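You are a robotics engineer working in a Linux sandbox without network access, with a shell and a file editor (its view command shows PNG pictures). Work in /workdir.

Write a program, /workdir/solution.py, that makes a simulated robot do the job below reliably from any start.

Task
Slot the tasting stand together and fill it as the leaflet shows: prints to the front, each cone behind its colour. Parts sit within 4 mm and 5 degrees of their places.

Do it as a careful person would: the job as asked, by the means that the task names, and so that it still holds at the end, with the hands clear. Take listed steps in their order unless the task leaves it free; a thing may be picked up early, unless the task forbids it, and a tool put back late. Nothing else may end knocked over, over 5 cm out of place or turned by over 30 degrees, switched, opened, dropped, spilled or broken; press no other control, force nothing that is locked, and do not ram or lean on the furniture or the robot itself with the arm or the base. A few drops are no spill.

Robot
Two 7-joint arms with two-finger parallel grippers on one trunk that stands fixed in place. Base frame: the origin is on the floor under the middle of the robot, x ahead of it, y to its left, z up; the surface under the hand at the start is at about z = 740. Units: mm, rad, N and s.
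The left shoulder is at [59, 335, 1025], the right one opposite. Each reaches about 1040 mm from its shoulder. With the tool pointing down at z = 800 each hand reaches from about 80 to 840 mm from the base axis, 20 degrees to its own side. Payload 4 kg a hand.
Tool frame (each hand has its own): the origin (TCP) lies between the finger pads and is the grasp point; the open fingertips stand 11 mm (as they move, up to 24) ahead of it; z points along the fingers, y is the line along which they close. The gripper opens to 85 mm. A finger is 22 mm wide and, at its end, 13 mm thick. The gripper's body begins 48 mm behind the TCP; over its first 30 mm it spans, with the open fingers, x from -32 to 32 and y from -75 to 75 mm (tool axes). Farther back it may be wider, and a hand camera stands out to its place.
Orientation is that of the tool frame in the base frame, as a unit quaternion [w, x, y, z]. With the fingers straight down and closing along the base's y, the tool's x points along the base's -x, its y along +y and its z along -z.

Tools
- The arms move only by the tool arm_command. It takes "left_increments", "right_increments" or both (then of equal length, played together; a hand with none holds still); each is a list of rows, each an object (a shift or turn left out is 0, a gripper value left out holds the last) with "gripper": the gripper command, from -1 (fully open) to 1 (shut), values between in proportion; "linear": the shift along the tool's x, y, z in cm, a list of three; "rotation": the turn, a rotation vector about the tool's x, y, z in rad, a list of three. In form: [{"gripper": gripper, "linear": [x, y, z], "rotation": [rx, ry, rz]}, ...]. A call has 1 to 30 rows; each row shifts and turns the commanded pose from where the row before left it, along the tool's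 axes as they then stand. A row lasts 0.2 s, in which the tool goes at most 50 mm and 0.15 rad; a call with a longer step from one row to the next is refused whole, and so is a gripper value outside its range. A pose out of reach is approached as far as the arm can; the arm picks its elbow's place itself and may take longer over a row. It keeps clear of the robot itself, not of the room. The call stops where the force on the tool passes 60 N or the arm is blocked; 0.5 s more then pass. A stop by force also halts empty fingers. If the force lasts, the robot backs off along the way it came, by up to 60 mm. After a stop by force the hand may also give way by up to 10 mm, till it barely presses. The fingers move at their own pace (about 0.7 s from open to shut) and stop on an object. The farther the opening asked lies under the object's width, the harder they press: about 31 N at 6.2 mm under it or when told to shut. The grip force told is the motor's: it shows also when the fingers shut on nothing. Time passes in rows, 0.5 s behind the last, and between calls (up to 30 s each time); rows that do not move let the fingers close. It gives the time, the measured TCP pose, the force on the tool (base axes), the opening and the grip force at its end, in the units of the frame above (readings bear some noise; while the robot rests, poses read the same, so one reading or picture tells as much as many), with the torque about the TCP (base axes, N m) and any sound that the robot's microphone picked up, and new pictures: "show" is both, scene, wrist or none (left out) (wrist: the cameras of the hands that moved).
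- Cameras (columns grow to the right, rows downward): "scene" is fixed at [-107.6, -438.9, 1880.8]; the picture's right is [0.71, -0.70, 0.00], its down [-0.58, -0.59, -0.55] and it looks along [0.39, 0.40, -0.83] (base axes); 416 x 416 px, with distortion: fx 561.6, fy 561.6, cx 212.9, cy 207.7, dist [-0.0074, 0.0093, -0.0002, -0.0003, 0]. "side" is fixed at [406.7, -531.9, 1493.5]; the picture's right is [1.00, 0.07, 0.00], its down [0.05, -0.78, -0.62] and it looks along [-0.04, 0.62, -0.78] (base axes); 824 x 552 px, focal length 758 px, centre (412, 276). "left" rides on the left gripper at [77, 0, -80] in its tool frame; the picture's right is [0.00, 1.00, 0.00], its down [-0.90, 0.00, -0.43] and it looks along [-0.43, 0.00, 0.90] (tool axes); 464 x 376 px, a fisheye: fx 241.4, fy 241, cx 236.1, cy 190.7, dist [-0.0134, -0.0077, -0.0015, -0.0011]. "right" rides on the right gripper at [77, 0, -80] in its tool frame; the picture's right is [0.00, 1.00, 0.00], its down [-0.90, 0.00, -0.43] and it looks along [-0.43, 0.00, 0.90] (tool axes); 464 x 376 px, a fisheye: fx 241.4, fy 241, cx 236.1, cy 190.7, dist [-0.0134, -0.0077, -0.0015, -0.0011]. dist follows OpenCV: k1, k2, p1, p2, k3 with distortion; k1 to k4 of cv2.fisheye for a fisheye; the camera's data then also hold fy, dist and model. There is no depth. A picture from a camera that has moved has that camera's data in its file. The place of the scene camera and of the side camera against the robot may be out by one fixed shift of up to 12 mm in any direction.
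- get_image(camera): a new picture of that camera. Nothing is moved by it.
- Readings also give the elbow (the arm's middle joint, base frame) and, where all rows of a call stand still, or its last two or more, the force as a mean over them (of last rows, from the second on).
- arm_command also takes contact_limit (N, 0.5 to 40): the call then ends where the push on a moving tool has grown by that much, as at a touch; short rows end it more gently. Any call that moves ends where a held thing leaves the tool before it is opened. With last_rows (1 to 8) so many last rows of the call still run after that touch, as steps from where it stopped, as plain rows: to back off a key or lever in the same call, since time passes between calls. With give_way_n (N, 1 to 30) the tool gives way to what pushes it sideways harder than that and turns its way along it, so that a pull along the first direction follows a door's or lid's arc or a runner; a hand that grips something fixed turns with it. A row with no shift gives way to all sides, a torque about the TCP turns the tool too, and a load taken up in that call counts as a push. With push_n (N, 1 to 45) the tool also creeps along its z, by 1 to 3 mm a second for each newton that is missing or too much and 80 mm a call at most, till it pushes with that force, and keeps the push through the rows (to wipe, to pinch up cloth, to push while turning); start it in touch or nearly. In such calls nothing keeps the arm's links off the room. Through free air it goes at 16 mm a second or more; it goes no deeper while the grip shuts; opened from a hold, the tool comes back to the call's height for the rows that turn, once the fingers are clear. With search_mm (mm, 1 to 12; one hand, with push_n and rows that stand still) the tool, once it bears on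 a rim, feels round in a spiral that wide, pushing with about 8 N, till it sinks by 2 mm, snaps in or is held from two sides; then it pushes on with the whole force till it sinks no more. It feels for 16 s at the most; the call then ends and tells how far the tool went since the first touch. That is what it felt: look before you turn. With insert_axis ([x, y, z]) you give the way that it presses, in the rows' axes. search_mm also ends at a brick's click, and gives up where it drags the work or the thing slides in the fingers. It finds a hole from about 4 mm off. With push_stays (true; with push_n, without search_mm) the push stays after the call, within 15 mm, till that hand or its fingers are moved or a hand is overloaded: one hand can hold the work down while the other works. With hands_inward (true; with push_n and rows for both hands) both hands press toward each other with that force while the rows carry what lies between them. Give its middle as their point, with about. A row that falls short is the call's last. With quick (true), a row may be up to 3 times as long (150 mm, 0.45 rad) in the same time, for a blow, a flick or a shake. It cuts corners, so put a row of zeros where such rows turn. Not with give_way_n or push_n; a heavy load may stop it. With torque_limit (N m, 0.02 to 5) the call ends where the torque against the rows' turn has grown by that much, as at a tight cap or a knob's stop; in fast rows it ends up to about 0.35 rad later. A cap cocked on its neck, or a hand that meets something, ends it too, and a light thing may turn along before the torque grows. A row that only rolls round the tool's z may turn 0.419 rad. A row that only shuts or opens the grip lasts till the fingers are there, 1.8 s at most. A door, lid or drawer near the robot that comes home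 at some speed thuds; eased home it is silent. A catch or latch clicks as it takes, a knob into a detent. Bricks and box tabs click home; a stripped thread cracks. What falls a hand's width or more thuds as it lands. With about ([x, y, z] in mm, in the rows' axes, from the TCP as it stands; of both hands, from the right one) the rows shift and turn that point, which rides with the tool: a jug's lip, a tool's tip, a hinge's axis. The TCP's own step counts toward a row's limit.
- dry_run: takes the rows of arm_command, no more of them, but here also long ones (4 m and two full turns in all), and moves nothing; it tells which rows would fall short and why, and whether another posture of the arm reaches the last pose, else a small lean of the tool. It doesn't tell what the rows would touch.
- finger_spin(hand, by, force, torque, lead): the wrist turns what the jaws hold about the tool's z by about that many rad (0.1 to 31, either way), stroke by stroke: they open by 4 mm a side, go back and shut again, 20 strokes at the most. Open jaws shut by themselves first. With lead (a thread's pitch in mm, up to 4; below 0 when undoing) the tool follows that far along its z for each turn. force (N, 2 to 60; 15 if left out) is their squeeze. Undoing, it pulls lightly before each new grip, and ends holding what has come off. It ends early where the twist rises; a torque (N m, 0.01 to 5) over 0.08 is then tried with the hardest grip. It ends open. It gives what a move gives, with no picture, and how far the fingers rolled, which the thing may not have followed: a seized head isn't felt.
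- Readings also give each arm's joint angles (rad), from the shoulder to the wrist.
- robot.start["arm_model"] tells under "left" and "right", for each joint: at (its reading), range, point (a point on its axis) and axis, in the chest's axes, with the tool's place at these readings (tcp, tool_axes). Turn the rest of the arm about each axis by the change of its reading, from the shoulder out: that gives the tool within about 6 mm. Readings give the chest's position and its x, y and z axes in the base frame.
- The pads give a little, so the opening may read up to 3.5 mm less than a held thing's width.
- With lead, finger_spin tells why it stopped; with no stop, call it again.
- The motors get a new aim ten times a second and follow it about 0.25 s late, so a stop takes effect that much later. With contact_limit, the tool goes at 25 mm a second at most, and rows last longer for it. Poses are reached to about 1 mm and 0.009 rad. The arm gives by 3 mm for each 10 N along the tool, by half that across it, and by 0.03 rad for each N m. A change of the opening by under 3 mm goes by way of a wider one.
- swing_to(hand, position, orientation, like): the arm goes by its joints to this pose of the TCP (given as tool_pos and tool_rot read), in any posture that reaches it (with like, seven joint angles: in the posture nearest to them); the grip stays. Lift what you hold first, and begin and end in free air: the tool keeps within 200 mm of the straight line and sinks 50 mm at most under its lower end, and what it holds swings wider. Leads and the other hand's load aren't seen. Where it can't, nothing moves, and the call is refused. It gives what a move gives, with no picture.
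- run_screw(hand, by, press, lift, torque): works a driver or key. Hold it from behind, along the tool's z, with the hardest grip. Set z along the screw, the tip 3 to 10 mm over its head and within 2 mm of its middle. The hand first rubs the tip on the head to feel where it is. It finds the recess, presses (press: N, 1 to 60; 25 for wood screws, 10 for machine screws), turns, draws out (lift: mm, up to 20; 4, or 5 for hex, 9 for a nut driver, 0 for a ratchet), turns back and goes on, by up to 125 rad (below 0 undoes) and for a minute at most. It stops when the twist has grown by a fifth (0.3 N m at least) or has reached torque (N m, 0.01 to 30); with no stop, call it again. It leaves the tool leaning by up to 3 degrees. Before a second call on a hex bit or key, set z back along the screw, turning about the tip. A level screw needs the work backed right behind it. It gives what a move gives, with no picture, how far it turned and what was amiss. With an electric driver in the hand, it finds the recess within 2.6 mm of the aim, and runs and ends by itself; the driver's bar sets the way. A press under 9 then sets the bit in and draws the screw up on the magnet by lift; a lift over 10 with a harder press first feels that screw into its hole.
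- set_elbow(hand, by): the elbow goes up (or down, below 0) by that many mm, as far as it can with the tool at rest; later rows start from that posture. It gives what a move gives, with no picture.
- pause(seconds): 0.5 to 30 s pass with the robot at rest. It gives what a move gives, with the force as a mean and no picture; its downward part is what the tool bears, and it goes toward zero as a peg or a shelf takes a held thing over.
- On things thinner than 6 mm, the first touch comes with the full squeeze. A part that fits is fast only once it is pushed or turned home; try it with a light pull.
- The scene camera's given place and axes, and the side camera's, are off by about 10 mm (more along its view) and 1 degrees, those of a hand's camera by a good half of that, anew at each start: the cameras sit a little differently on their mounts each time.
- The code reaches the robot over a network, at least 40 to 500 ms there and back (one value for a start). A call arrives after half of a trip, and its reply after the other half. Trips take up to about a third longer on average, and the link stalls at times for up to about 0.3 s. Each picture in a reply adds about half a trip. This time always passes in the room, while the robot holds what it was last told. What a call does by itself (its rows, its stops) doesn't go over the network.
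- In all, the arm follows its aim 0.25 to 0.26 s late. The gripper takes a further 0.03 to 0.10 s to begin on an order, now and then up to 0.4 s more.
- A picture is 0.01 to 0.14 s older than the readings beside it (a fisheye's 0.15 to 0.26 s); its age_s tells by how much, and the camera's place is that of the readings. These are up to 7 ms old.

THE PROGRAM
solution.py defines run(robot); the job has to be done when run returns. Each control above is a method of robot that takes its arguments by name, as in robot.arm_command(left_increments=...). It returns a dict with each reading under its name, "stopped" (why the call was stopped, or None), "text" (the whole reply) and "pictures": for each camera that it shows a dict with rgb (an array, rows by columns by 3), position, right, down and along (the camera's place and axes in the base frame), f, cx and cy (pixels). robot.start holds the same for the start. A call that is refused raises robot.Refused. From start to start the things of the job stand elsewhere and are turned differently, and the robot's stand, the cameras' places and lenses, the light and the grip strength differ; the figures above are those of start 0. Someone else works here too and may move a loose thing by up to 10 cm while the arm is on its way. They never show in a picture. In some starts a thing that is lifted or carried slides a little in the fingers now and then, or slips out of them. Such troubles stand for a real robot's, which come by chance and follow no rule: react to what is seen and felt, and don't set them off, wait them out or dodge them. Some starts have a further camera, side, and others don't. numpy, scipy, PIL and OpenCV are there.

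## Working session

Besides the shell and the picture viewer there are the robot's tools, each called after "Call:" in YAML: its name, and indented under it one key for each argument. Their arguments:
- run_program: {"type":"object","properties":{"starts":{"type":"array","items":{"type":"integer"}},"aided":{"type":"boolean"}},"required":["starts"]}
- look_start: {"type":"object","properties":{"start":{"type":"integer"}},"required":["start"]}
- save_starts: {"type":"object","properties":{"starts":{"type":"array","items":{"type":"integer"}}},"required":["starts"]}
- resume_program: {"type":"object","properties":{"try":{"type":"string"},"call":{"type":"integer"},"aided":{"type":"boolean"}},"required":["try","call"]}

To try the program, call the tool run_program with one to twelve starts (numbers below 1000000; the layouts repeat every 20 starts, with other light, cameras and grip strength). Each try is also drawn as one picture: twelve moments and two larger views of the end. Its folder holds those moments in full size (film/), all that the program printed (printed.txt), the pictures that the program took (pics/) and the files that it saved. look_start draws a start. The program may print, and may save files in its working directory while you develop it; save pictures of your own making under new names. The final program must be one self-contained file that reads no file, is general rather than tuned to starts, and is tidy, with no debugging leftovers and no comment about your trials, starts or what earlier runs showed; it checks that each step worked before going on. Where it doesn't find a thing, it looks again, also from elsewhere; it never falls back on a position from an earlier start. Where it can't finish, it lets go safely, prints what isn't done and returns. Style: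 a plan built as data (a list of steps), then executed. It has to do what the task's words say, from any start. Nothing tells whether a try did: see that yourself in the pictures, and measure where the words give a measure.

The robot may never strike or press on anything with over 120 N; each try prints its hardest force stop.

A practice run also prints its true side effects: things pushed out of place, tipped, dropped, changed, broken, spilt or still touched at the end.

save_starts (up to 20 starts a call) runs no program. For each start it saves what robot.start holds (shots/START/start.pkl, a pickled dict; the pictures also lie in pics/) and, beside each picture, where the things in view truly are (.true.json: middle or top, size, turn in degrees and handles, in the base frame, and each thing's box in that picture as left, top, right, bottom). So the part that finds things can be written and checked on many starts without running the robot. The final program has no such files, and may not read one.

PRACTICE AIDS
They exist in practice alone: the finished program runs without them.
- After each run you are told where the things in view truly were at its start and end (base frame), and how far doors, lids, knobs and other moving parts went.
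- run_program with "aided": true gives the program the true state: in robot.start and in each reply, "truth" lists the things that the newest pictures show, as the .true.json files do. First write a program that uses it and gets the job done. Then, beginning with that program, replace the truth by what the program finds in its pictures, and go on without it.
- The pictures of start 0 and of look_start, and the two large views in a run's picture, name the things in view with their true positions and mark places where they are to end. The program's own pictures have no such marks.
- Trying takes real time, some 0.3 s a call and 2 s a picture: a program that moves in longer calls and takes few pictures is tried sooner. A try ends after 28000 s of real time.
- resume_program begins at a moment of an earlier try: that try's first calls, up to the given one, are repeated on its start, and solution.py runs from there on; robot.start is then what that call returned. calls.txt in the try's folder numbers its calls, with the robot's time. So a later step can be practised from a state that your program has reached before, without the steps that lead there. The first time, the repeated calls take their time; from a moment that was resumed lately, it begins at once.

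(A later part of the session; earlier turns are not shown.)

View /tmp/s103.png

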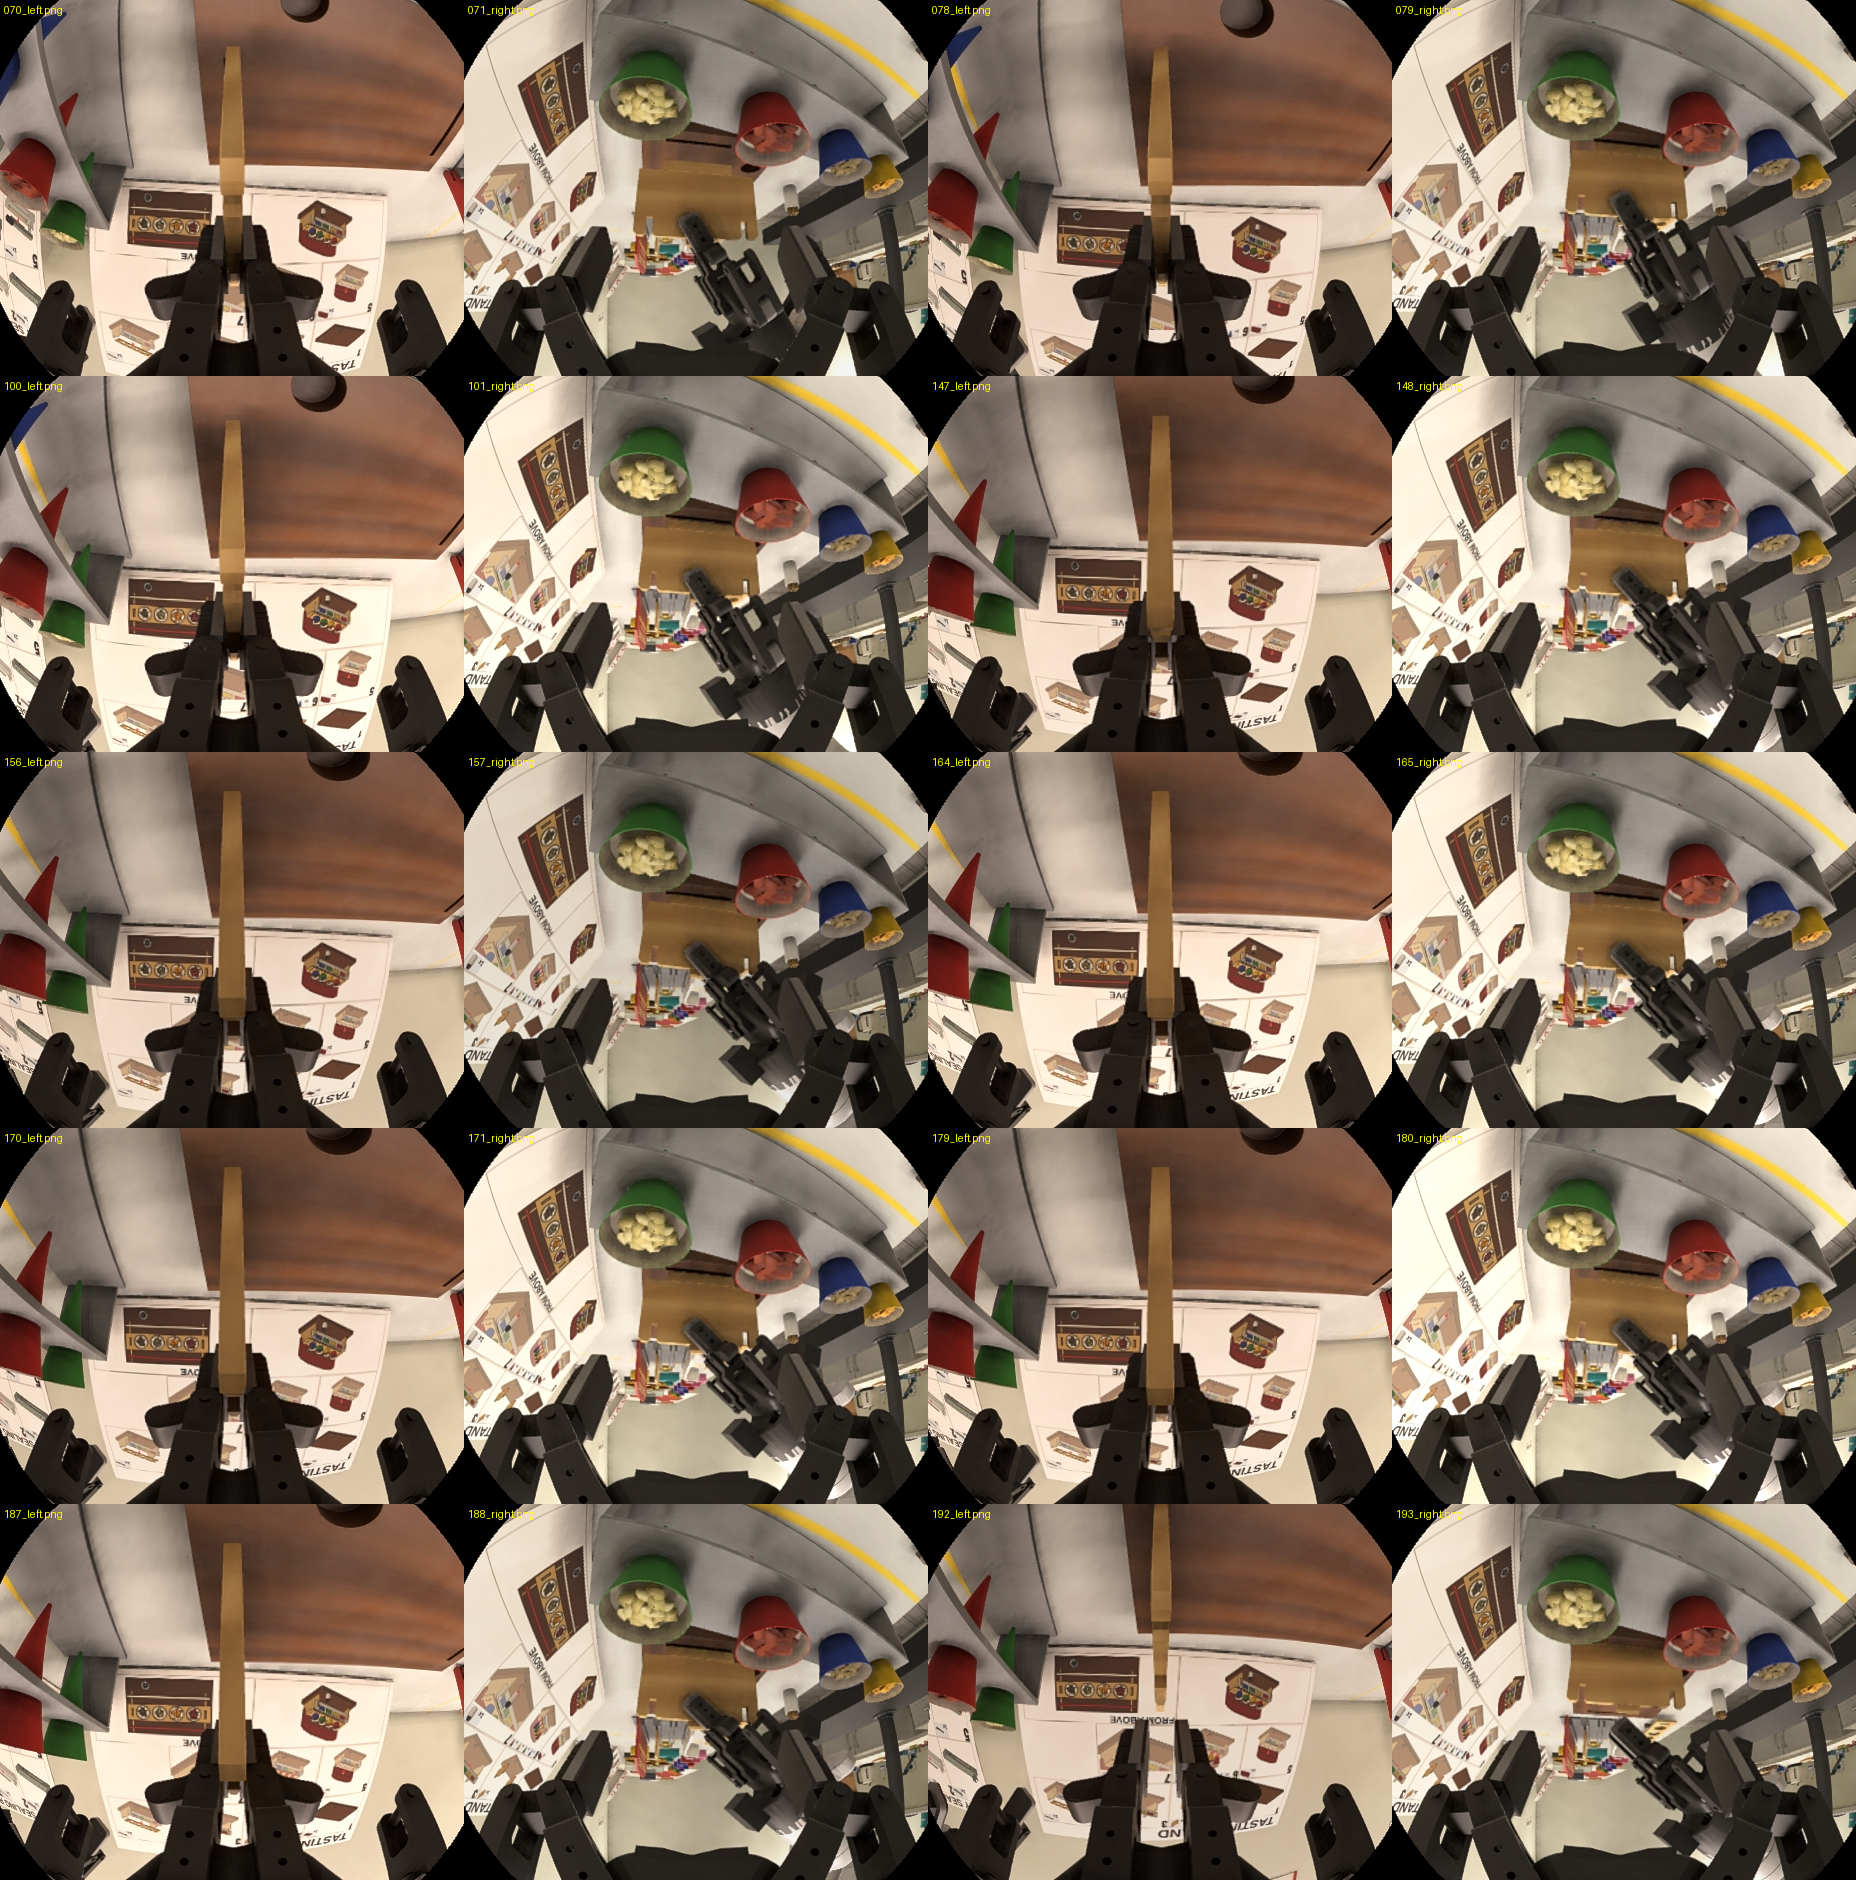

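```bash
cd /workdir/dev; cat tail_dev.py; echo ------; cat hook_some.py; echo -----; cat build.py; echo ----; cat lg.sh; grep -n "def borne_out" -A45 p5_survey.py
```

```text
# ==== development hooks
import time, pickle as _pk, builtins as _b, traceback as _tb, os as _os
np.set_printoptions(suppress=True, precision=2, linewidth=200)
_LOG = None; _N = [0]; _CELL = [None]; _T0 = [time.time()]
def dbg(*a):
    global _LOG
    if _LOG is None: _LOG = open('log.txt', 'w')
    _b.print(*a, file=_LOG, flush=True)
def print(*a):
    _b.print(*a); dbg('PRINT', *a)
def _ps(p): return '[%.1f %.1f %.1f|%.1f t%.1f]' % (*p[:3, 3], heading(p), math.degrees(math.acos(min(1, abs(p[2, 2])))))
_look = Cell.look
def _look2(self, arm):
    v = _look(self, arm); v.id = _N[0]; _N[0] += 1; _CELL[0] = self
    _os.makedirs('views', exist_ok=True)
    _pk.dump(dict(pic=v.lens, hand=arm.name, robot=(v.robot.centres, v.robot.halves, v.robot.axes), offset=arm.camera.offset, white=arm.camera.white,
                  things={k: t.pose for k, t in self.things.items()}), open('views/%03d.pkl' % v.id, 'wb'))
    dbg('look', v.id, arm.name, _ps(arm.tool)); return v
Cell.look = _look2
_fit = fit; _F = []
def fit(thing, views, others, play, *a, **k):
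    p0 = thing.pose; s = _fit(thing, views, others, play, *a, **k)
    d = to_twist(inverse(p0) @ thing.pose); d[3:] = np.degrees(d[3:])
    dbg('  fit#%d' % len(_F), thing.name, [v.id for v in views], _ps(thing.pose), 'd', d.round(1), ' '.join('%.2f/%d' % x for x in s))
    _F.append((thing.name, [v.id for v in views], p0, thing.pose, (others.centres, others.halves, others.axes), play, [v.camera.offset for v in views]))
    _pk.dump(_F, open('fits.pkl', 'wb')); return s
_search = search
def search(views, marks, *a, **k):
    if len(a) > 3: return _search(views, marks, *a)
    t = time.process_time(); r = _search(views, marks, *a, **k); dbg('  search', marks[0][1], '%.2f' % r[0], _ps(r[1]), '%.1fs' % (time.process_time() - t)); return r
class _Proxy:
    def __init__(s, r): s._r = r; s.start = r.start; s.Refused = r.Refused; s.n = 0
    def __getattr__(s, name):
        def call(**k):
            s.n += 1
            try: r = getattr(s._r, name)(**k)
            except s.Refused as e: dbg('REFUSED', name, e); raise
            if name not in ('get_image', 'dry_run'):
                h = k.get('hand') or ('left' if 'left_increments' in k else 'right')
                rows = k.get(h + '_increments', [])
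                extra = [l for l in r['text'].split('\n') if not l.startswith(('left_', 'right_', 'time_s', 'chest', 'left joints', 'right joints'))]
                dbg('#%d %.0fs' % (s.n, r['time_s']), name[:5], h[0], len(rows), {a: b for a, b in k.items() if a in ('contact_limit', 'push_n', 'search_mm')} or '', r[h + '_tool_pos'], 'F', r[h + '_force'], 'T', r[h + '_torque'], 'w', r[h + '_grip_width'], r[h + '_grasp_force'],
                    'q', np.round(r[h + '_joint angles'], 1).tolist() if len(rows) > 8 or name != 'arm_command' else '', ' | '.join(extra).replace('the force on the tool changed by as much as was asked; the commanded pose now lies on the row\'s line, as far along as the tool got', 'touch')[:260])
            return r
        return call
_run = run
def run(robot):
    try: _run(_Proxy(robot))
    except Exception: dbg(_tb.format_exc()); raise
    finally:
        c = _CELL[0]
        if c:
            for k, t in c.things.items(): dbg('END', k, _ps(t.pose))
            for a in c.arms: dbg('END mount', a.name, to_twist(a.camera.offset) * [1, 1, 1, 1e3, 1e3, 1e3], a.camera.white)
        dbg('END real %.0fs cpu %.0fs' % (time.time() - _T0[0], time.process_time()))
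------
_make_plan = make_plan
def make_plan(cell, colours):
    plan = _make_plan(cell, colours); _RNG.seed(repr(cell.robot.start['right_tool_pos']) + SALT)
    for group in GROUPS:
        _DROPS[plan[_RNG.choice(group)].part] = _RNG.uniform(110, 240)
    dbg('DROPS', _DROPS)
    return plan
-----
import glob,sys
src=''.join(open(f).read() for f in sorted(glob.glob('/workdir/dev/p[0-9]_*.py'))).rstrip()+'\n'
open('/workdir/dev/sol.py','w').write(src)
if 'final' in sys.argv: src=''.join(l for l in src.splitlines(True) if not l.lstrip().startswith('dbg('))
open('/workdir/solution.py','w').write(src+('' if 'final' in sys.argv else open('/workdir/dev/tail_dev.py').read()))

for a in sys.argv[1:]:
    if a.startswith('hook_'): open('/workdir/solution.py','a').write(open('/workdir/dev/'+a+'.py').read())
----
# lg.sh RUN FROM_PATTERN N
f=$(ls -d /workdir/runs/$1* | head -1)/log.txt
grep -v "^END" $f | sed -e 's/ q \[[^]]*\]//' -e 's/ T \[[^]]*\]//' -e 's/arm_c //' -e "s/{'contact_limit': \([0-9]*\)}/c\1/" -e 's/ q  *$//' -e 's/, / /g' -e 's/  */ /g' | awk -v p="$2" -v n="${3:-60}" '!on && $0 ~ p {on=1} on && n-->0' | grep -v -E "^look|^#[0-9]+ [0-9]+s [lr] 2 \[.*(picture|pics)" | cut -c1-${4:-230}
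29:def borne_out(cell, thing, views, play, guesses=(), least=0.55, reaches=(8, 5, 3, 2)):
30-    """Fit the thing from its pose and, unless that does well, from other guesses too.
31-
32-    A board's long edges fit anywhere along them, so a middling fit is also tried further along.
33-    If the views bear out none of the fits, the thing keeps its pose.
34-    """
35-    screens = cell.screens(thing)
36-
37-    def match(guess):
38-        trial = Thing(thing.name, thing.shape, guess)
39-        support = fit(trial, views, screens, play, reaches)
40-        share = overall(support)
41-        return Match(evidence(support) * share * (1 if guess is thing.pose else 0.72), share, trial.pose)
42-
43-    matches = [match(thing.pose)]
44-    if matches[0].share <= 0.8:
45-        matches += map(match, guesses)
46-    best = max((each for each in matches if each.share >= least), default=None)
47-    if best and best.share < 0.7 and isinstance(thing.shape, Board):
48-        slid = max(match(best.pose @ shift(x)) for x in range(-95, 96, 10))
49-        best = slid if slid.share > max(best.share + 0.1, 0.65) else best
50-    if best:
51-        thing.pose = best.pose
52-    return best is not None
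53-
54-
55-def look_over(cell, point, yaw=0.0):
56-    """A view from high above a point of the table, with the free hand that gets there best."""
57-    point = np.array([point[0], point[1], TABLE])
58-    for arm in sorted(cell.arms, key=lambda arm: -arm.side * point[1]):
59-        if not arm.load:
60-            cell.open_safely(arm, FULL_OPENING)
61-            towards = unit((arm.points[1] - point) * (1, 1, 0))
62-            poses = [shift(*(closer * towards)) @ aim(point, distance, yaw + extra, -10)
63-                     for closer in (0, 60, 120, 180) for distance in (400, 350) for extra in (0, 30, -30)]
64-            if cell.go_to_any(arm, poses, (cell.other(arm), arm)):
65-                return [cell.look(arm)]
66-    return []
67-
68-
69-def look_at(cell, point, bearing, distance=260.0):
70-    """A slanting view of a point by a free hand, along a bearing (degrees) or close to it."""
71-    for arm in sorted(cell.arms, key=lambda arm: -arm.side * point[1]):
72-        if not arm.load:
73-            cell.open_safely(arm, FULL_OPENING)
74-            poses = [aim(point, distance + further, bearing + extra + flip, lean)
```

```bash
cd /workdir/dev; cat p3_vision.py
```

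```text
# ---------------------------------------------------------------- seeing

BURNT = 246.0
CAMERA_LEAN = 25.5
MOUNT = shift(77, 0, -80) @ turn(y=-CAMERA_LEAN) @ turn(z=90)
MOUNT_PLAY = np.array([8, 8, 12, 0.012, 0.012, 0.012])


def freedom(x, y, z, roll, pitch, yaw):
    """How far a fit may plausibly move a thing along (mm) and about (degrees) its own axes."""
    return np.array([x, y, z, *np.radians([roll, pitch, yaw])])


class Camera:
    """A hand's camera: where it really sits on its mount, and what the table looks like to it."""

    def __init__(self):
        self.mount = MOUNT.copy()
        self.offset = np.eye(4)
        self.white = None


class View:
    """One picture of a hand's camera."""

    def __init__(self, camera, picture):
        self.camera, self.lens = camera, picture
        self.rgb = np.asarray(picture["rgb"], np.float32)
        left, _, right = np.linalg.svd(np.stack([picture[key] for key in ("right", "down", "along")], 1))
        self.given = frame(picture["position"], left @ right)
        self.tool = self.given @ inverse(camera.mount)
        self.robot = Boxes.of([])
        self._likeness = {}

    @property
    def pose(self):
        return self.given @ self.camera.offset

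    @property
    def eye(self):
        return self.pose[:3, 3]

    def pixels_of_rays(self, rays):
        x, y, z = np.moveaxis(rays, -1, 0)
        radius = np.hypot(x, y) + 1e-9
        angle = np.minimum(np.arctan2(radius, z), 1.4)
        bent = angle * np.polyval([*self.lens["dist"][::-1], 1], angle ** 2) / radius
        return np.stack([self.lens["f"] * bent * x + self.lens["cx"],
                         self.lens["fy"] * bent * y + self.lens["cy"]], -1)

    def pixels(self, points):
        return self.pixels_of_rays(carry(inverse(self.pose), points))

    def covers(self, pixels, border=5):
        height, width = self.rgb.shape[:2]
        column, row = np.moveaxis(pixels, -1, 0)
        return ((column > border) & (column < width - 1 - border) & (row > border) & (row < height - 1 - border)
                & (np.hypot(column - self.lens["cx"], row - self.lens["cy"]) < 0.97 * self.lens["f"] - border))

    def table_colour(self):
        """The brightness of the bare table, in the tint that it shows where it isn't burnt out."""
        points = grid(np.arange(250, 600, 8), np.arange(-400, 400, 8), [TABLE])
        pixels = self.pixels(points)
        colours = sample(self.rgb, pixels[self.covers(pixels)][None])[0]
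        colours = colours[colours.min(1) > 0.68 * colours.max(1)]
        levels = colours.max(1)
        usual = np.percentile(levels, 67)
        weights = np.exp(-((levels - min(usual, BURNT - 14)) / 8.0) ** 2)
        return usual * np.average(colours / levels[:, None], axis=0, weights=weights)

    @cached_property
    def colours(self):
        """Hue, saturation and brightness as shown, and as they may really be where red or green is burnt out."""
        rgb = cv2.GaussianBlur(self.rgb, (0, 0), 0.6)
        burnt = np.clip((rgb - BURNT) / 5, 0, 1)
        return [cv2.split(cv2.cvtColor(np.float32(rgb * (1 + burnt * excess) / self.camera.white), cv2.COLOR_RGB2HSV))
                for excess in ((0, 0, 0), (0.14, 0.01, 0), (0.32, 0.08, 0))]

    def likeness(self, paint):
        """For each pixel, from 0 to 1, how much it looks like the paint."""
        if paint == "cone":
            return np.max([self.likeness(colour) for colour in CONE_COLOURS], axis=0)
        if paint not in self._likeness:
            hue, width, saturations, values = PAINTS[paint]
            margins = [[(width - np.abs(wrap(h - hue))) / 5, (s - saturations[0]) / 0.1, (saturations[1] - s) / 0.1,
                        (v - values[0]) / 0.1, (values[1] - v) / 0.1] for h, s, v in self.colours]
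            self._likeness[paint] = np.clip(np.min(margins, axis=1).max(0) + 0.5, 0, 1).astype(np.float32)
        return self._likeness[paint]

    def share(self, paint, points):
        """The mean likeness of the paint at those of the points that are in sight."""
        pixels = self.pixels(points)
        shown = self.covers(pixels) & ~self.robot.hide(self.eye, points)
        return float(sample(self.likeness(paint), pixels[shown][None]).mean()) if shown.any() else 0.0

    def mask(self, boxes):
        """For each pixel, whether one of the boxes shows in it."""
        mask = np.zeros(self.rgb.shape[:2], np.float32)
        for corners in carry(inverse(self.pose), boxes.corners):
            if corners[:, 2].min() > 5:
                rays = (corners[:, None] + corners).reshape(-1, 3)
                cv2.fillConvexPoly(mask, cv2.convexHull(np.int32(np.round(self.pixels_of_rays(rays)))), 1)
        return mask

    def novelty(self, paint, known):
        """For each pixel, from -1 to 1, whether it shows the paint where none of the known things explains it.

        Against the table, a white part shows by being brighter, or by its labels.
        """
        like, paints = self.likeness(paint), (paint,)
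        if paint == "white":
            value = cv2.GaussianBlur(self.rgb.mean(2), (0, 0), 1.0)
            usual = cv2.GaussianBlur(value * like, (0, 0), 30) / (cv2.GaussianBlur(like, (0, 0), 30) + 1e-6)
            dark = self.mask(Boxes.join(thing.boxes() for thing in known if thing.shape is not LEAFLET))
            like = like * np.maximum(np.clip((value / (usual + 1) - 1.02) / 0.06, 0, 1), cv2.erode(dark, None))
            like, paints = np.maximum(like, self.likeness("cone")), paints + CONE_COLOURS
        alike = Boxes.join([self.robot] + [thing.boxes() for thing in known if thing.shape.paint in paints])
        return cv2.GaussianBlur((2 * like - 1) * (1 - self.mask(alike)), (0, 0), 1.5)


def sample(image, pixels):
    pixels = np.ascontiguousarray(pixels, np.float32)
    return cv2.remap(image, pixels, None, cv2.INTER_LINEAR, borderMode=cv2.BORDER_REPLICATE)


def visible_edges(view, thing, others):
    """The thing's edge points that the view shows, in the thing's frame."""
    eye = carry(inverse(thing.pose), view.eye)
    points, tangents, inward, paints = thing.shape.edges(eye)
    world = carry(thing.pose, points)
    keep = view.covers(view.pixels(world))
    keep[keep] = ~view.robot.grown(1.0).hide(view.eye, world[keep])
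    keep[keep] = ~others.grown(-0.4).hide(view.eye, world[keep])
    if isinstance(thing.shape, Board):
        keep[keep] = ~thing.shape.boxes.grown(-1.5).hide(eye, points[keep])
    return points[keep], tangents[keep], inward[keep], paints[keep]


def match_edges(view, thing, edges, reach):
    """Look across each edge, up to reach pixels, for the step in colour that it makes."""
    points, tangents, inward, paints = edges
    here = view.pixels(carry(thing.pose, points))
    along = unit(view.pixels(carry(thing.pose, points + 0.5 * tangents)) - here)
    normals = np.stack([along[:, 1], -along[:, 0]], 1)
    inside = view.pixels(carry(thing.pose, points + 0.5 * inward)) - here
    normals[(normals * inside).sum(1) > 0] *= -1
    steps = np.arange(-reach - 3, reach + 3.01, 0.5)
    lines = here[:, None] + steps[None, :, None] * normals[:, None]
    profile = sum(sample(view.rgb, lines + aside * along[:, None]) for aside in (-1, 0, 1)) / 3
    contrast = 2 * np.linalg.norm(ndimage.gaussian_filter1d(profile, 1.2, axis=1, order=1), axis=2)
    fitting = np.full(contrast.shape, 0.3)
    for paint in set(paints) - {""}:
        rows = paints == paint
        like = ndimage.uniform_filter1d(sample(view.likeness(paint), lines[rows]), 3, axis=1)
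        inner, outer = np.roll(like, 4, axis=1), np.roll(like, -4, axis=1)
        fitting[rows] = 0.03 + 0.2 * inner + np.maximum(inner - outer, 0)
    peak = (contrast >= np.roll(contrast, 1, 1)) & (contrast > np.roll(contrast, -1, 1)) & (np.abs(steps) <= reach)
    score = peak * (contrast > 3) * np.sqrt(contrast) * fitting * np.exp(-0.5 * (steps / (0.8 * reach)) ** 2)
    best, rows = np.clip(score.argmax(1), 1, len(steps) - 2), np.arange(len(points))
    before, top, after = (contrast[rows, best + k] for k in (-1, 0, 1))
    offsets = steps[best] + 0.25 * np.clip((before - after) / np.minimum(before - 2 * top + after, -1e-6), -2, 2)
    trust = (score[rows, best] > 0) * np.clip(top / 15, 0, 1) * np.clip(0.2 + fitting[rows, best], 0, 1)
    return here + offsets[:, None] * normals, normals, trust


def fit(thing, views, others, play, reaches=(8, 5, 3, 2), cameras=()):
    """Move the thing, and the given cameras on their mounts, until its edges lie on those in the views.

    Returns the share of the edge points that are borne out in each view, and their number.
    """
    prior = thing.pose
    size = 6 + 6 * len(cameras)
    spread = np.concatenate([play] + [MOUNT_PLAY] * len(cameras))
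    support = []
    for reach in reaches:
        matches = []
        for view in views:
            edges = visible_edges(view, thing, others)
            matches.append((edges[0], *match_edges(view, thing, edges, reach)) if len(edges[0]) else None)
        for scale in (0.5 * reach, 0.35 * reach, 0.22 * reach, 0.22 * reach):
            normal = np.diag(spread ** -2.0)
            drift = [to_twist(inverse(prior) @ thing.pose)] + [to_twist(camera.offset) for camera in cameras]
            pull = -normal @ np.concatenate(drift)
            support = []
            for view, match in zip(views, matches):
                if match is None:
                    support.append((0.0, 0))
                    continue
                points, found, normals, trust = match
                relative = inverse(view.pose) @ thing.pose
                rays = carry(relative, points)
                here = view.pixels_of_rays(rays)
                errors = ((found - here) * normals).sum(1)
                slopes = np.stack([((view.pixels_of_rays(rays + 0.01 * axis) - here) * normals).sum(1) / 0.01
                                   for axis in np.eye(3)], 1)
                own = slopes @ relative[:3, :3]
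                jacobian = np.zeros((len(points), size))
                jacobian[:, :6] = np.hstack([own, np.cross(points, own)])
                if view.camera in cameras:
                    first = 6 + 6 * cameras.index(view.camera)
                    jacobian[:, first:first + 6] = -np.hstack([slopes, np.cross(rays, slopes)])
                weights = trust / (1 + (errors / scale) ** 2) ** 2 / (2 * scale) ** 2
                normal += jacobian.T @ (weights[:, None] * jacobian)
                pull += jacobian.T @ (weights * errors)
                support.append((float(np.mean((trust > 0.1) & (np.abs(errors) < 0.9))), len(points)))
            step = np.linalg.solve(normal, pull)
            thing.pose = thing.pose @ from_twist(step[:6])
            for index, camera in enumerate(cameras):
                camera.offset = camera.offset @ from_twist(step[6 + 6 * index:12 + 6 * index])
    return support


def evidence(support):
    """How many edge points are borne out over all views."""
    return sum(share * count for share, count in support)


def overall(support):
    """The share of edge points borne out over all views; very few points count for less."""
    return evidence(support) / max(sum(count for _, count in support), 20)


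def peaks(views, marks, area, yaws, others=None, pitch=4.0):
    """The places on the table where the marks (points, paint, weight) agree best with the views: (score, pose)."""
    pad = int(max(np.hypot(*points[:, :2].T).max() for points, _, _ in marks) / pitch) + 2
    xs = np.arange(area[0] - pad * pitch, area[1] + pad * pitch, pitch)
    ys = np.arange(area[2] - pad * pitch, area[3] + pad * pitch, pitch)
    maps = {}
    for points, paint, _ in marks:
        for height in set(np.round(points[:, 2])):
            if (paint, height) not in maps:
                maps[paint, height] = ground_map(views, paint, xs, ys, TABLE + height, others)
    scores = np.zeros((len(yaws), len(xs) - 2 * pad, len(ys) - 2 * pad), np.float32)
    for score, yaw in zip(scores, yaws):
        for points, paint, weight in marks:
            cells = np.round(carry(turn(z=yaw), points)[:, :2] / pitch).astype(int) + pad
            for (i, j), height in zip(cells, np.round(points[:, 2])):
                score += weight / len(points) * maps[paint, height][i:i + score.shape[0], j:j + score.shape[1]]
    apart = int(24 / pitch)
    while True:
        k, i, j = np.unravel_index(scores.argmax(), scores.shape)
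        yield float(scores[k, i, j]), shift(xs[i + pad], ys[j + pad], TABLE) @ turn(z=yaws[k])
        scores[:, max(i - apart, 0):i + apart + 1, max(j - apart, 0):j + apart + 1] = -1


def search(*arguments):
    return next(peaks(*arguments))


def ground_map(views, paint, xs, ys, height, others):
    """The likeness of a paint over a level grid, as a mean of the views that see each cell."""
    points = grid(xs, ys, [height])
    coarse = grid(xs[::3], ys[::3], [height])
    total, count = np.zeros((len(xs), len(ys)), np.float32), 0.3
    for view in views:
        hidden = Boxes.join([view.robot] + ([others] if others else [])).hide(view.eye, coarse)
        hidden = np.kron(hidden.reshape(len(xs[::3]), -1), np.ones((3, 3), bool))[:len(xs), :len(ys)]
        pixels = view.pixels(points).reshape(len(xs), len(ys), 2)
        shown = view.covers(pixels) & ~hidden
        total += shown * sample(view.likeness(paint), pixels)
        count = count + shown
    return (total / count).astype(np.float32)


def hunt(views, shape, known, point, random):
    """Poses of any tilt near a point in which the shape's outline fits the views: random ones, improved by steps."""
    centre = (shape.boxes.corners.min((0, 1)) + shape.boxes.corners.max((0, 1))) / 2
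    points, _, inward, paints = shape.edges(centre + 2000 * shape.normal)
    inward = inward - np.outer(inward @ shape.normal, shape.normal)
    usable = np.flatnonzero(np.linalg.norm(inward, axis=1) > 0.7)
    usable = usable[::max(1, len(usable) // 40)]
    points, inward, outline = points[usable] - centre, unit(inward[usable]), np.isin(paints[usable], ("", shape.paint))
    marks = np.vstack([points + 4 * inward, (points - 6 * inward)[outline]]).astype(np.float32)
    weights = np.repeat([1 / len(points), -1 / outline.sum()], [len(points), outline.sum()]) / len(views)
    maps = [view.novelty(shape.paint, known) for view in views]

    def lowest(turns):
        return (turns[:, 2] @ points.T).min(1)

    def rate(turns, places):
        world = np.float32(marks @ turns.transpose(0, 2, 1) + places[:, None])
        scores = sum(sample(image, view.pixels(world)) @ weights for view, image in zip(views, maps))
        return scores - np.maximum(TABLE - 3 - places[:, 2] - lowest(turns), 0) / 20

    starts, count = [], 10000
    for _ in range(20):
        angles = random.uniform(-180, 180, (count, 3))
        angles[:, 1] = random.normal(0, 10, count)
        turns = Rotation.from_euler("ZYX", angles, degrees=True).as_matrix()
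        places = np.column_stack([point[:2] + random.normal(0, 100, (count, 2)),
                                  TABLE - lowest(turns) + 110 * random.random(count) ** 3])
        best = np.argsort(-rate(turns, places))[:12]
        starts.append((turns[best], places[best]))
    turns, places = map(np.concatenate, zip(*starts))
    tries, rows = 24, np.arange(len(turns))
    for spread in np.geomspace(10, 0.7, 30):
        steps = random.normal(0, spread, (len(rows), tries, 6)) * (random.random((len(rows), tries, 6)) < 0.6)
        steps[:, 0] = 0
        twists = Rotation.from_rotvec(np.radians(steps[..., 3:].reshape(-1, 3))).as_matrix()
        turns, places = np.repeat(turns, tries, 0) @ twists, (places[:, None] + steps[..., :3]).reshape(-1, 3)
        scores = rate(turns, places)
        best = rows * tries + scores.reshape(-1, tries).argmax(1)
        turns, places, scores = turns[best], places[best], scores[best]
    found = []
    for k in np.argsort(-scores):
        if len(found) < 10 and all(np.abs(marks @ (turns[k] - turns[j]).T + places[k] - places[j]).max() > 12
                                   for j in found):
            found.append(k)
    dbg('   hunt', scores[found].round(2))
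    return [frame(places[k], turns[k]) @ shift(*-centre) for k in found], centre


def rim(half_x, half_y, height, step=20):
    """Points round a level rectangle."""
    xs, ys = (np.linspace(-half, half, int(2 * half / step) + 1) for half in (half_x, half_y))
    return np.vstack([grid(xs, [-half_y, half_y], [height]), grid([-half_x, half_x], ys, [height])])


def disc(radius, height, count=8):
    return ring(radius, height, np.arange(count) * 2 * np.pi / count)[0]


def on_leaflet(xs, ups):
    return carry(turn(x=-LEAFLET_LEAN), grid(xs, [0], ups))


PLINTH_MARKS = [(rim(127, 81, PLINTH_TOP, 30), "brown", 0.6), (rim(60, 40, PLINTH_TOP, 40), "brown", 0.4),
                (rim(148, 102, PLINTH_TOP / 2, 30), "brown", -0.8)]
SHELF_MARKS = [(grid(np.arange(-125, 126, 25), [-20, 20], [20]), "wood", 0.7),
               (grid([-104, -53, 0, 53, 104], [0], [20]), "wood", 0.3),
               (grid(HOLES, [-6, 6], [20]), "wood", -0.5), (rim(140, 35, 20, 30), "wood", -0.6)]
SIGN_MARKS = [(grid(np.arange(-120, 121, 24), [0], [36, 124]), "red", 0.6),
              (grid([-124, 124], [0], [36, 60, 84, 104]), "red", 0.4),
              (grid([-142, 142], [0], [36, 60, 84, 104]), "red", -0.4),
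              (grid(np.arange(-60, 61, 30), [-42, -84], [84]), "wood", 0.4)]
POT_MARKS = [(np.vstack([disc(6, 48), disc(4, 54, 4)]), "picks", 1.0), (disc(22, 44, 12), "picks", -1.2),
             (np.vstack([disc(22, 44, 12), disc(10, 0, 6)]), "white", 0.4)]
LEAFLET_MARKS = [(np.vstack([on_leaflet(np.linspace(60, 152, 6), [18, 74]), on_leaflet([-125, -105, -80], [35]),
                             on_leaflet([-115, -95, -75], [68])]), "ink", 1.0),
                 (np.vstack([on_leaflet([-170, -45, -15, 15, 42, 172], [18, 35, 68]),
                             on_leaflet([70, 100, 130], [2])]), "ink", -1.2)]


def cone_marks(colour):
    """A cone in the carrier shows its colour on its flank from some side, and nothing of it further out."""
    return [(disc(10, 93), colour, 1.0), (disc(2, 36, 4), colour, 0.4), (disc(36, 104, 12), colour, -1.0)]
```

```bash
cd /workdir/dev; cat > hook_first.py <<'EOF'

_make_plan1 = make_plan
def make_plan(cell, colours):
    return _make_plan1(cell, colours)[:1]
def inspect(cell, plan): pass
EOF
python3 build.py hook_first
```

```text
(no output)
```

Call:
run_program:
  starts: [103]

```text
start 103: the program ran to its end; ended at 1715 s after 647 calls; force stops 0; side effects: none; picture: runs/047_start103/film.png
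truly, at the start (base frame, mm): stand plinth middle [580.0, -62.0, 752.0], turned -86.0 degrees; side board middle [571.0, 259.0, 795.0], turned -83.0 degrees; side board middle [612.0, 265.0, 795.0], turned -83.0 degrees; label rail middle [529.0, 254.0, 771.0], turned -83.0 degrees; sign board middle [654.0, 270.0, 813.0], turned -83.0 degrees; cone shelf middle [429.0, 227.0, 757.0], turned -87.0 degrees; red sample cone middle [596.0, -308.0, 806.0], turned -98.0 degrees; yellow sample cone middle [446.0, -288.0, 806.0], turned -98.0 degrees; green sample cone middle [672.0, -318.0, 806.0], turned -98.0 degrees; blue sample cone middle [521.0, -298.0, 806.0], turned -98.0 degrees; toothpick pot middle [391.0, -54.0, 769.0], turned -167.0 degrees; cone carrier middle [559.0, -303.0, 782.0], turned -98.0 degrees; shelf rest middle [429.0, 227.0, 747.0], turned -87.0 degrees; burnt heating bar middle [436.0, -495.0, 756.0], turned -90.0 degrees; card rest middle [436.0, -495.0, 746.0], turned -90.0 degrees; thumb nut middle [616.0, -544.0, 803.0], turned -90.0 degrees
truly, at the end (base frame, mm): stand plinth middle [580.0, -62.0, 752.0], turned -86.0 degrees; side board middle [606.0, -175.0, 798.0], turned 4.0 degrees; side board middle [616.0, 265.0, 795.0], turned -83.0 degrees; label rail middle [530.0, 254.0, 771.0], turned -83.0 degrees; sign board middle [655.0, 270.0, 813.0], turned -83.0 degrees; cone shelf middle [429.0, 227.0, 757.0], turned -87.0 degrees; red sample cone middle [596.0, -308.0, 806.0], turned -98.0 degrees; yellow sample cone middle [446.0, -288.0, 806.0], turned -98.0 degrees; green sample cone middle [672.0, -318.0, 806.0], turned -98.0 degrees; blue sample cone middle [521.0, -298.0, 806.0], turned -98.0 degrees; toothpick pot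 middle [391.0, -54.0, 769.0], turned -167.0 degrees; red snack pot middle [430.0, 673.0, 765.0], turned -87.0 degrees; pink snack pot middle [430.0, 560.0, 765.0], turned -88.0 degrees; blue snack pot middle [430.0, 784.0, 765.0], turned -94.0 degrees; burnt heating bar middle [436.0, -495.0, 756.0], turned -90.0 degrees; red scrap tray middle [439.0, -775.0, 751.0], turned -90.0 degrees
Trying the front side board again: the front side board doesn't go in.
Trying the front side board again: the front side board doesn't go in.
Trying the front side board again: the front side board doesn't go in.
Trying the front side board again: the front side board doesn't go in.
The stand is built and filled.
```

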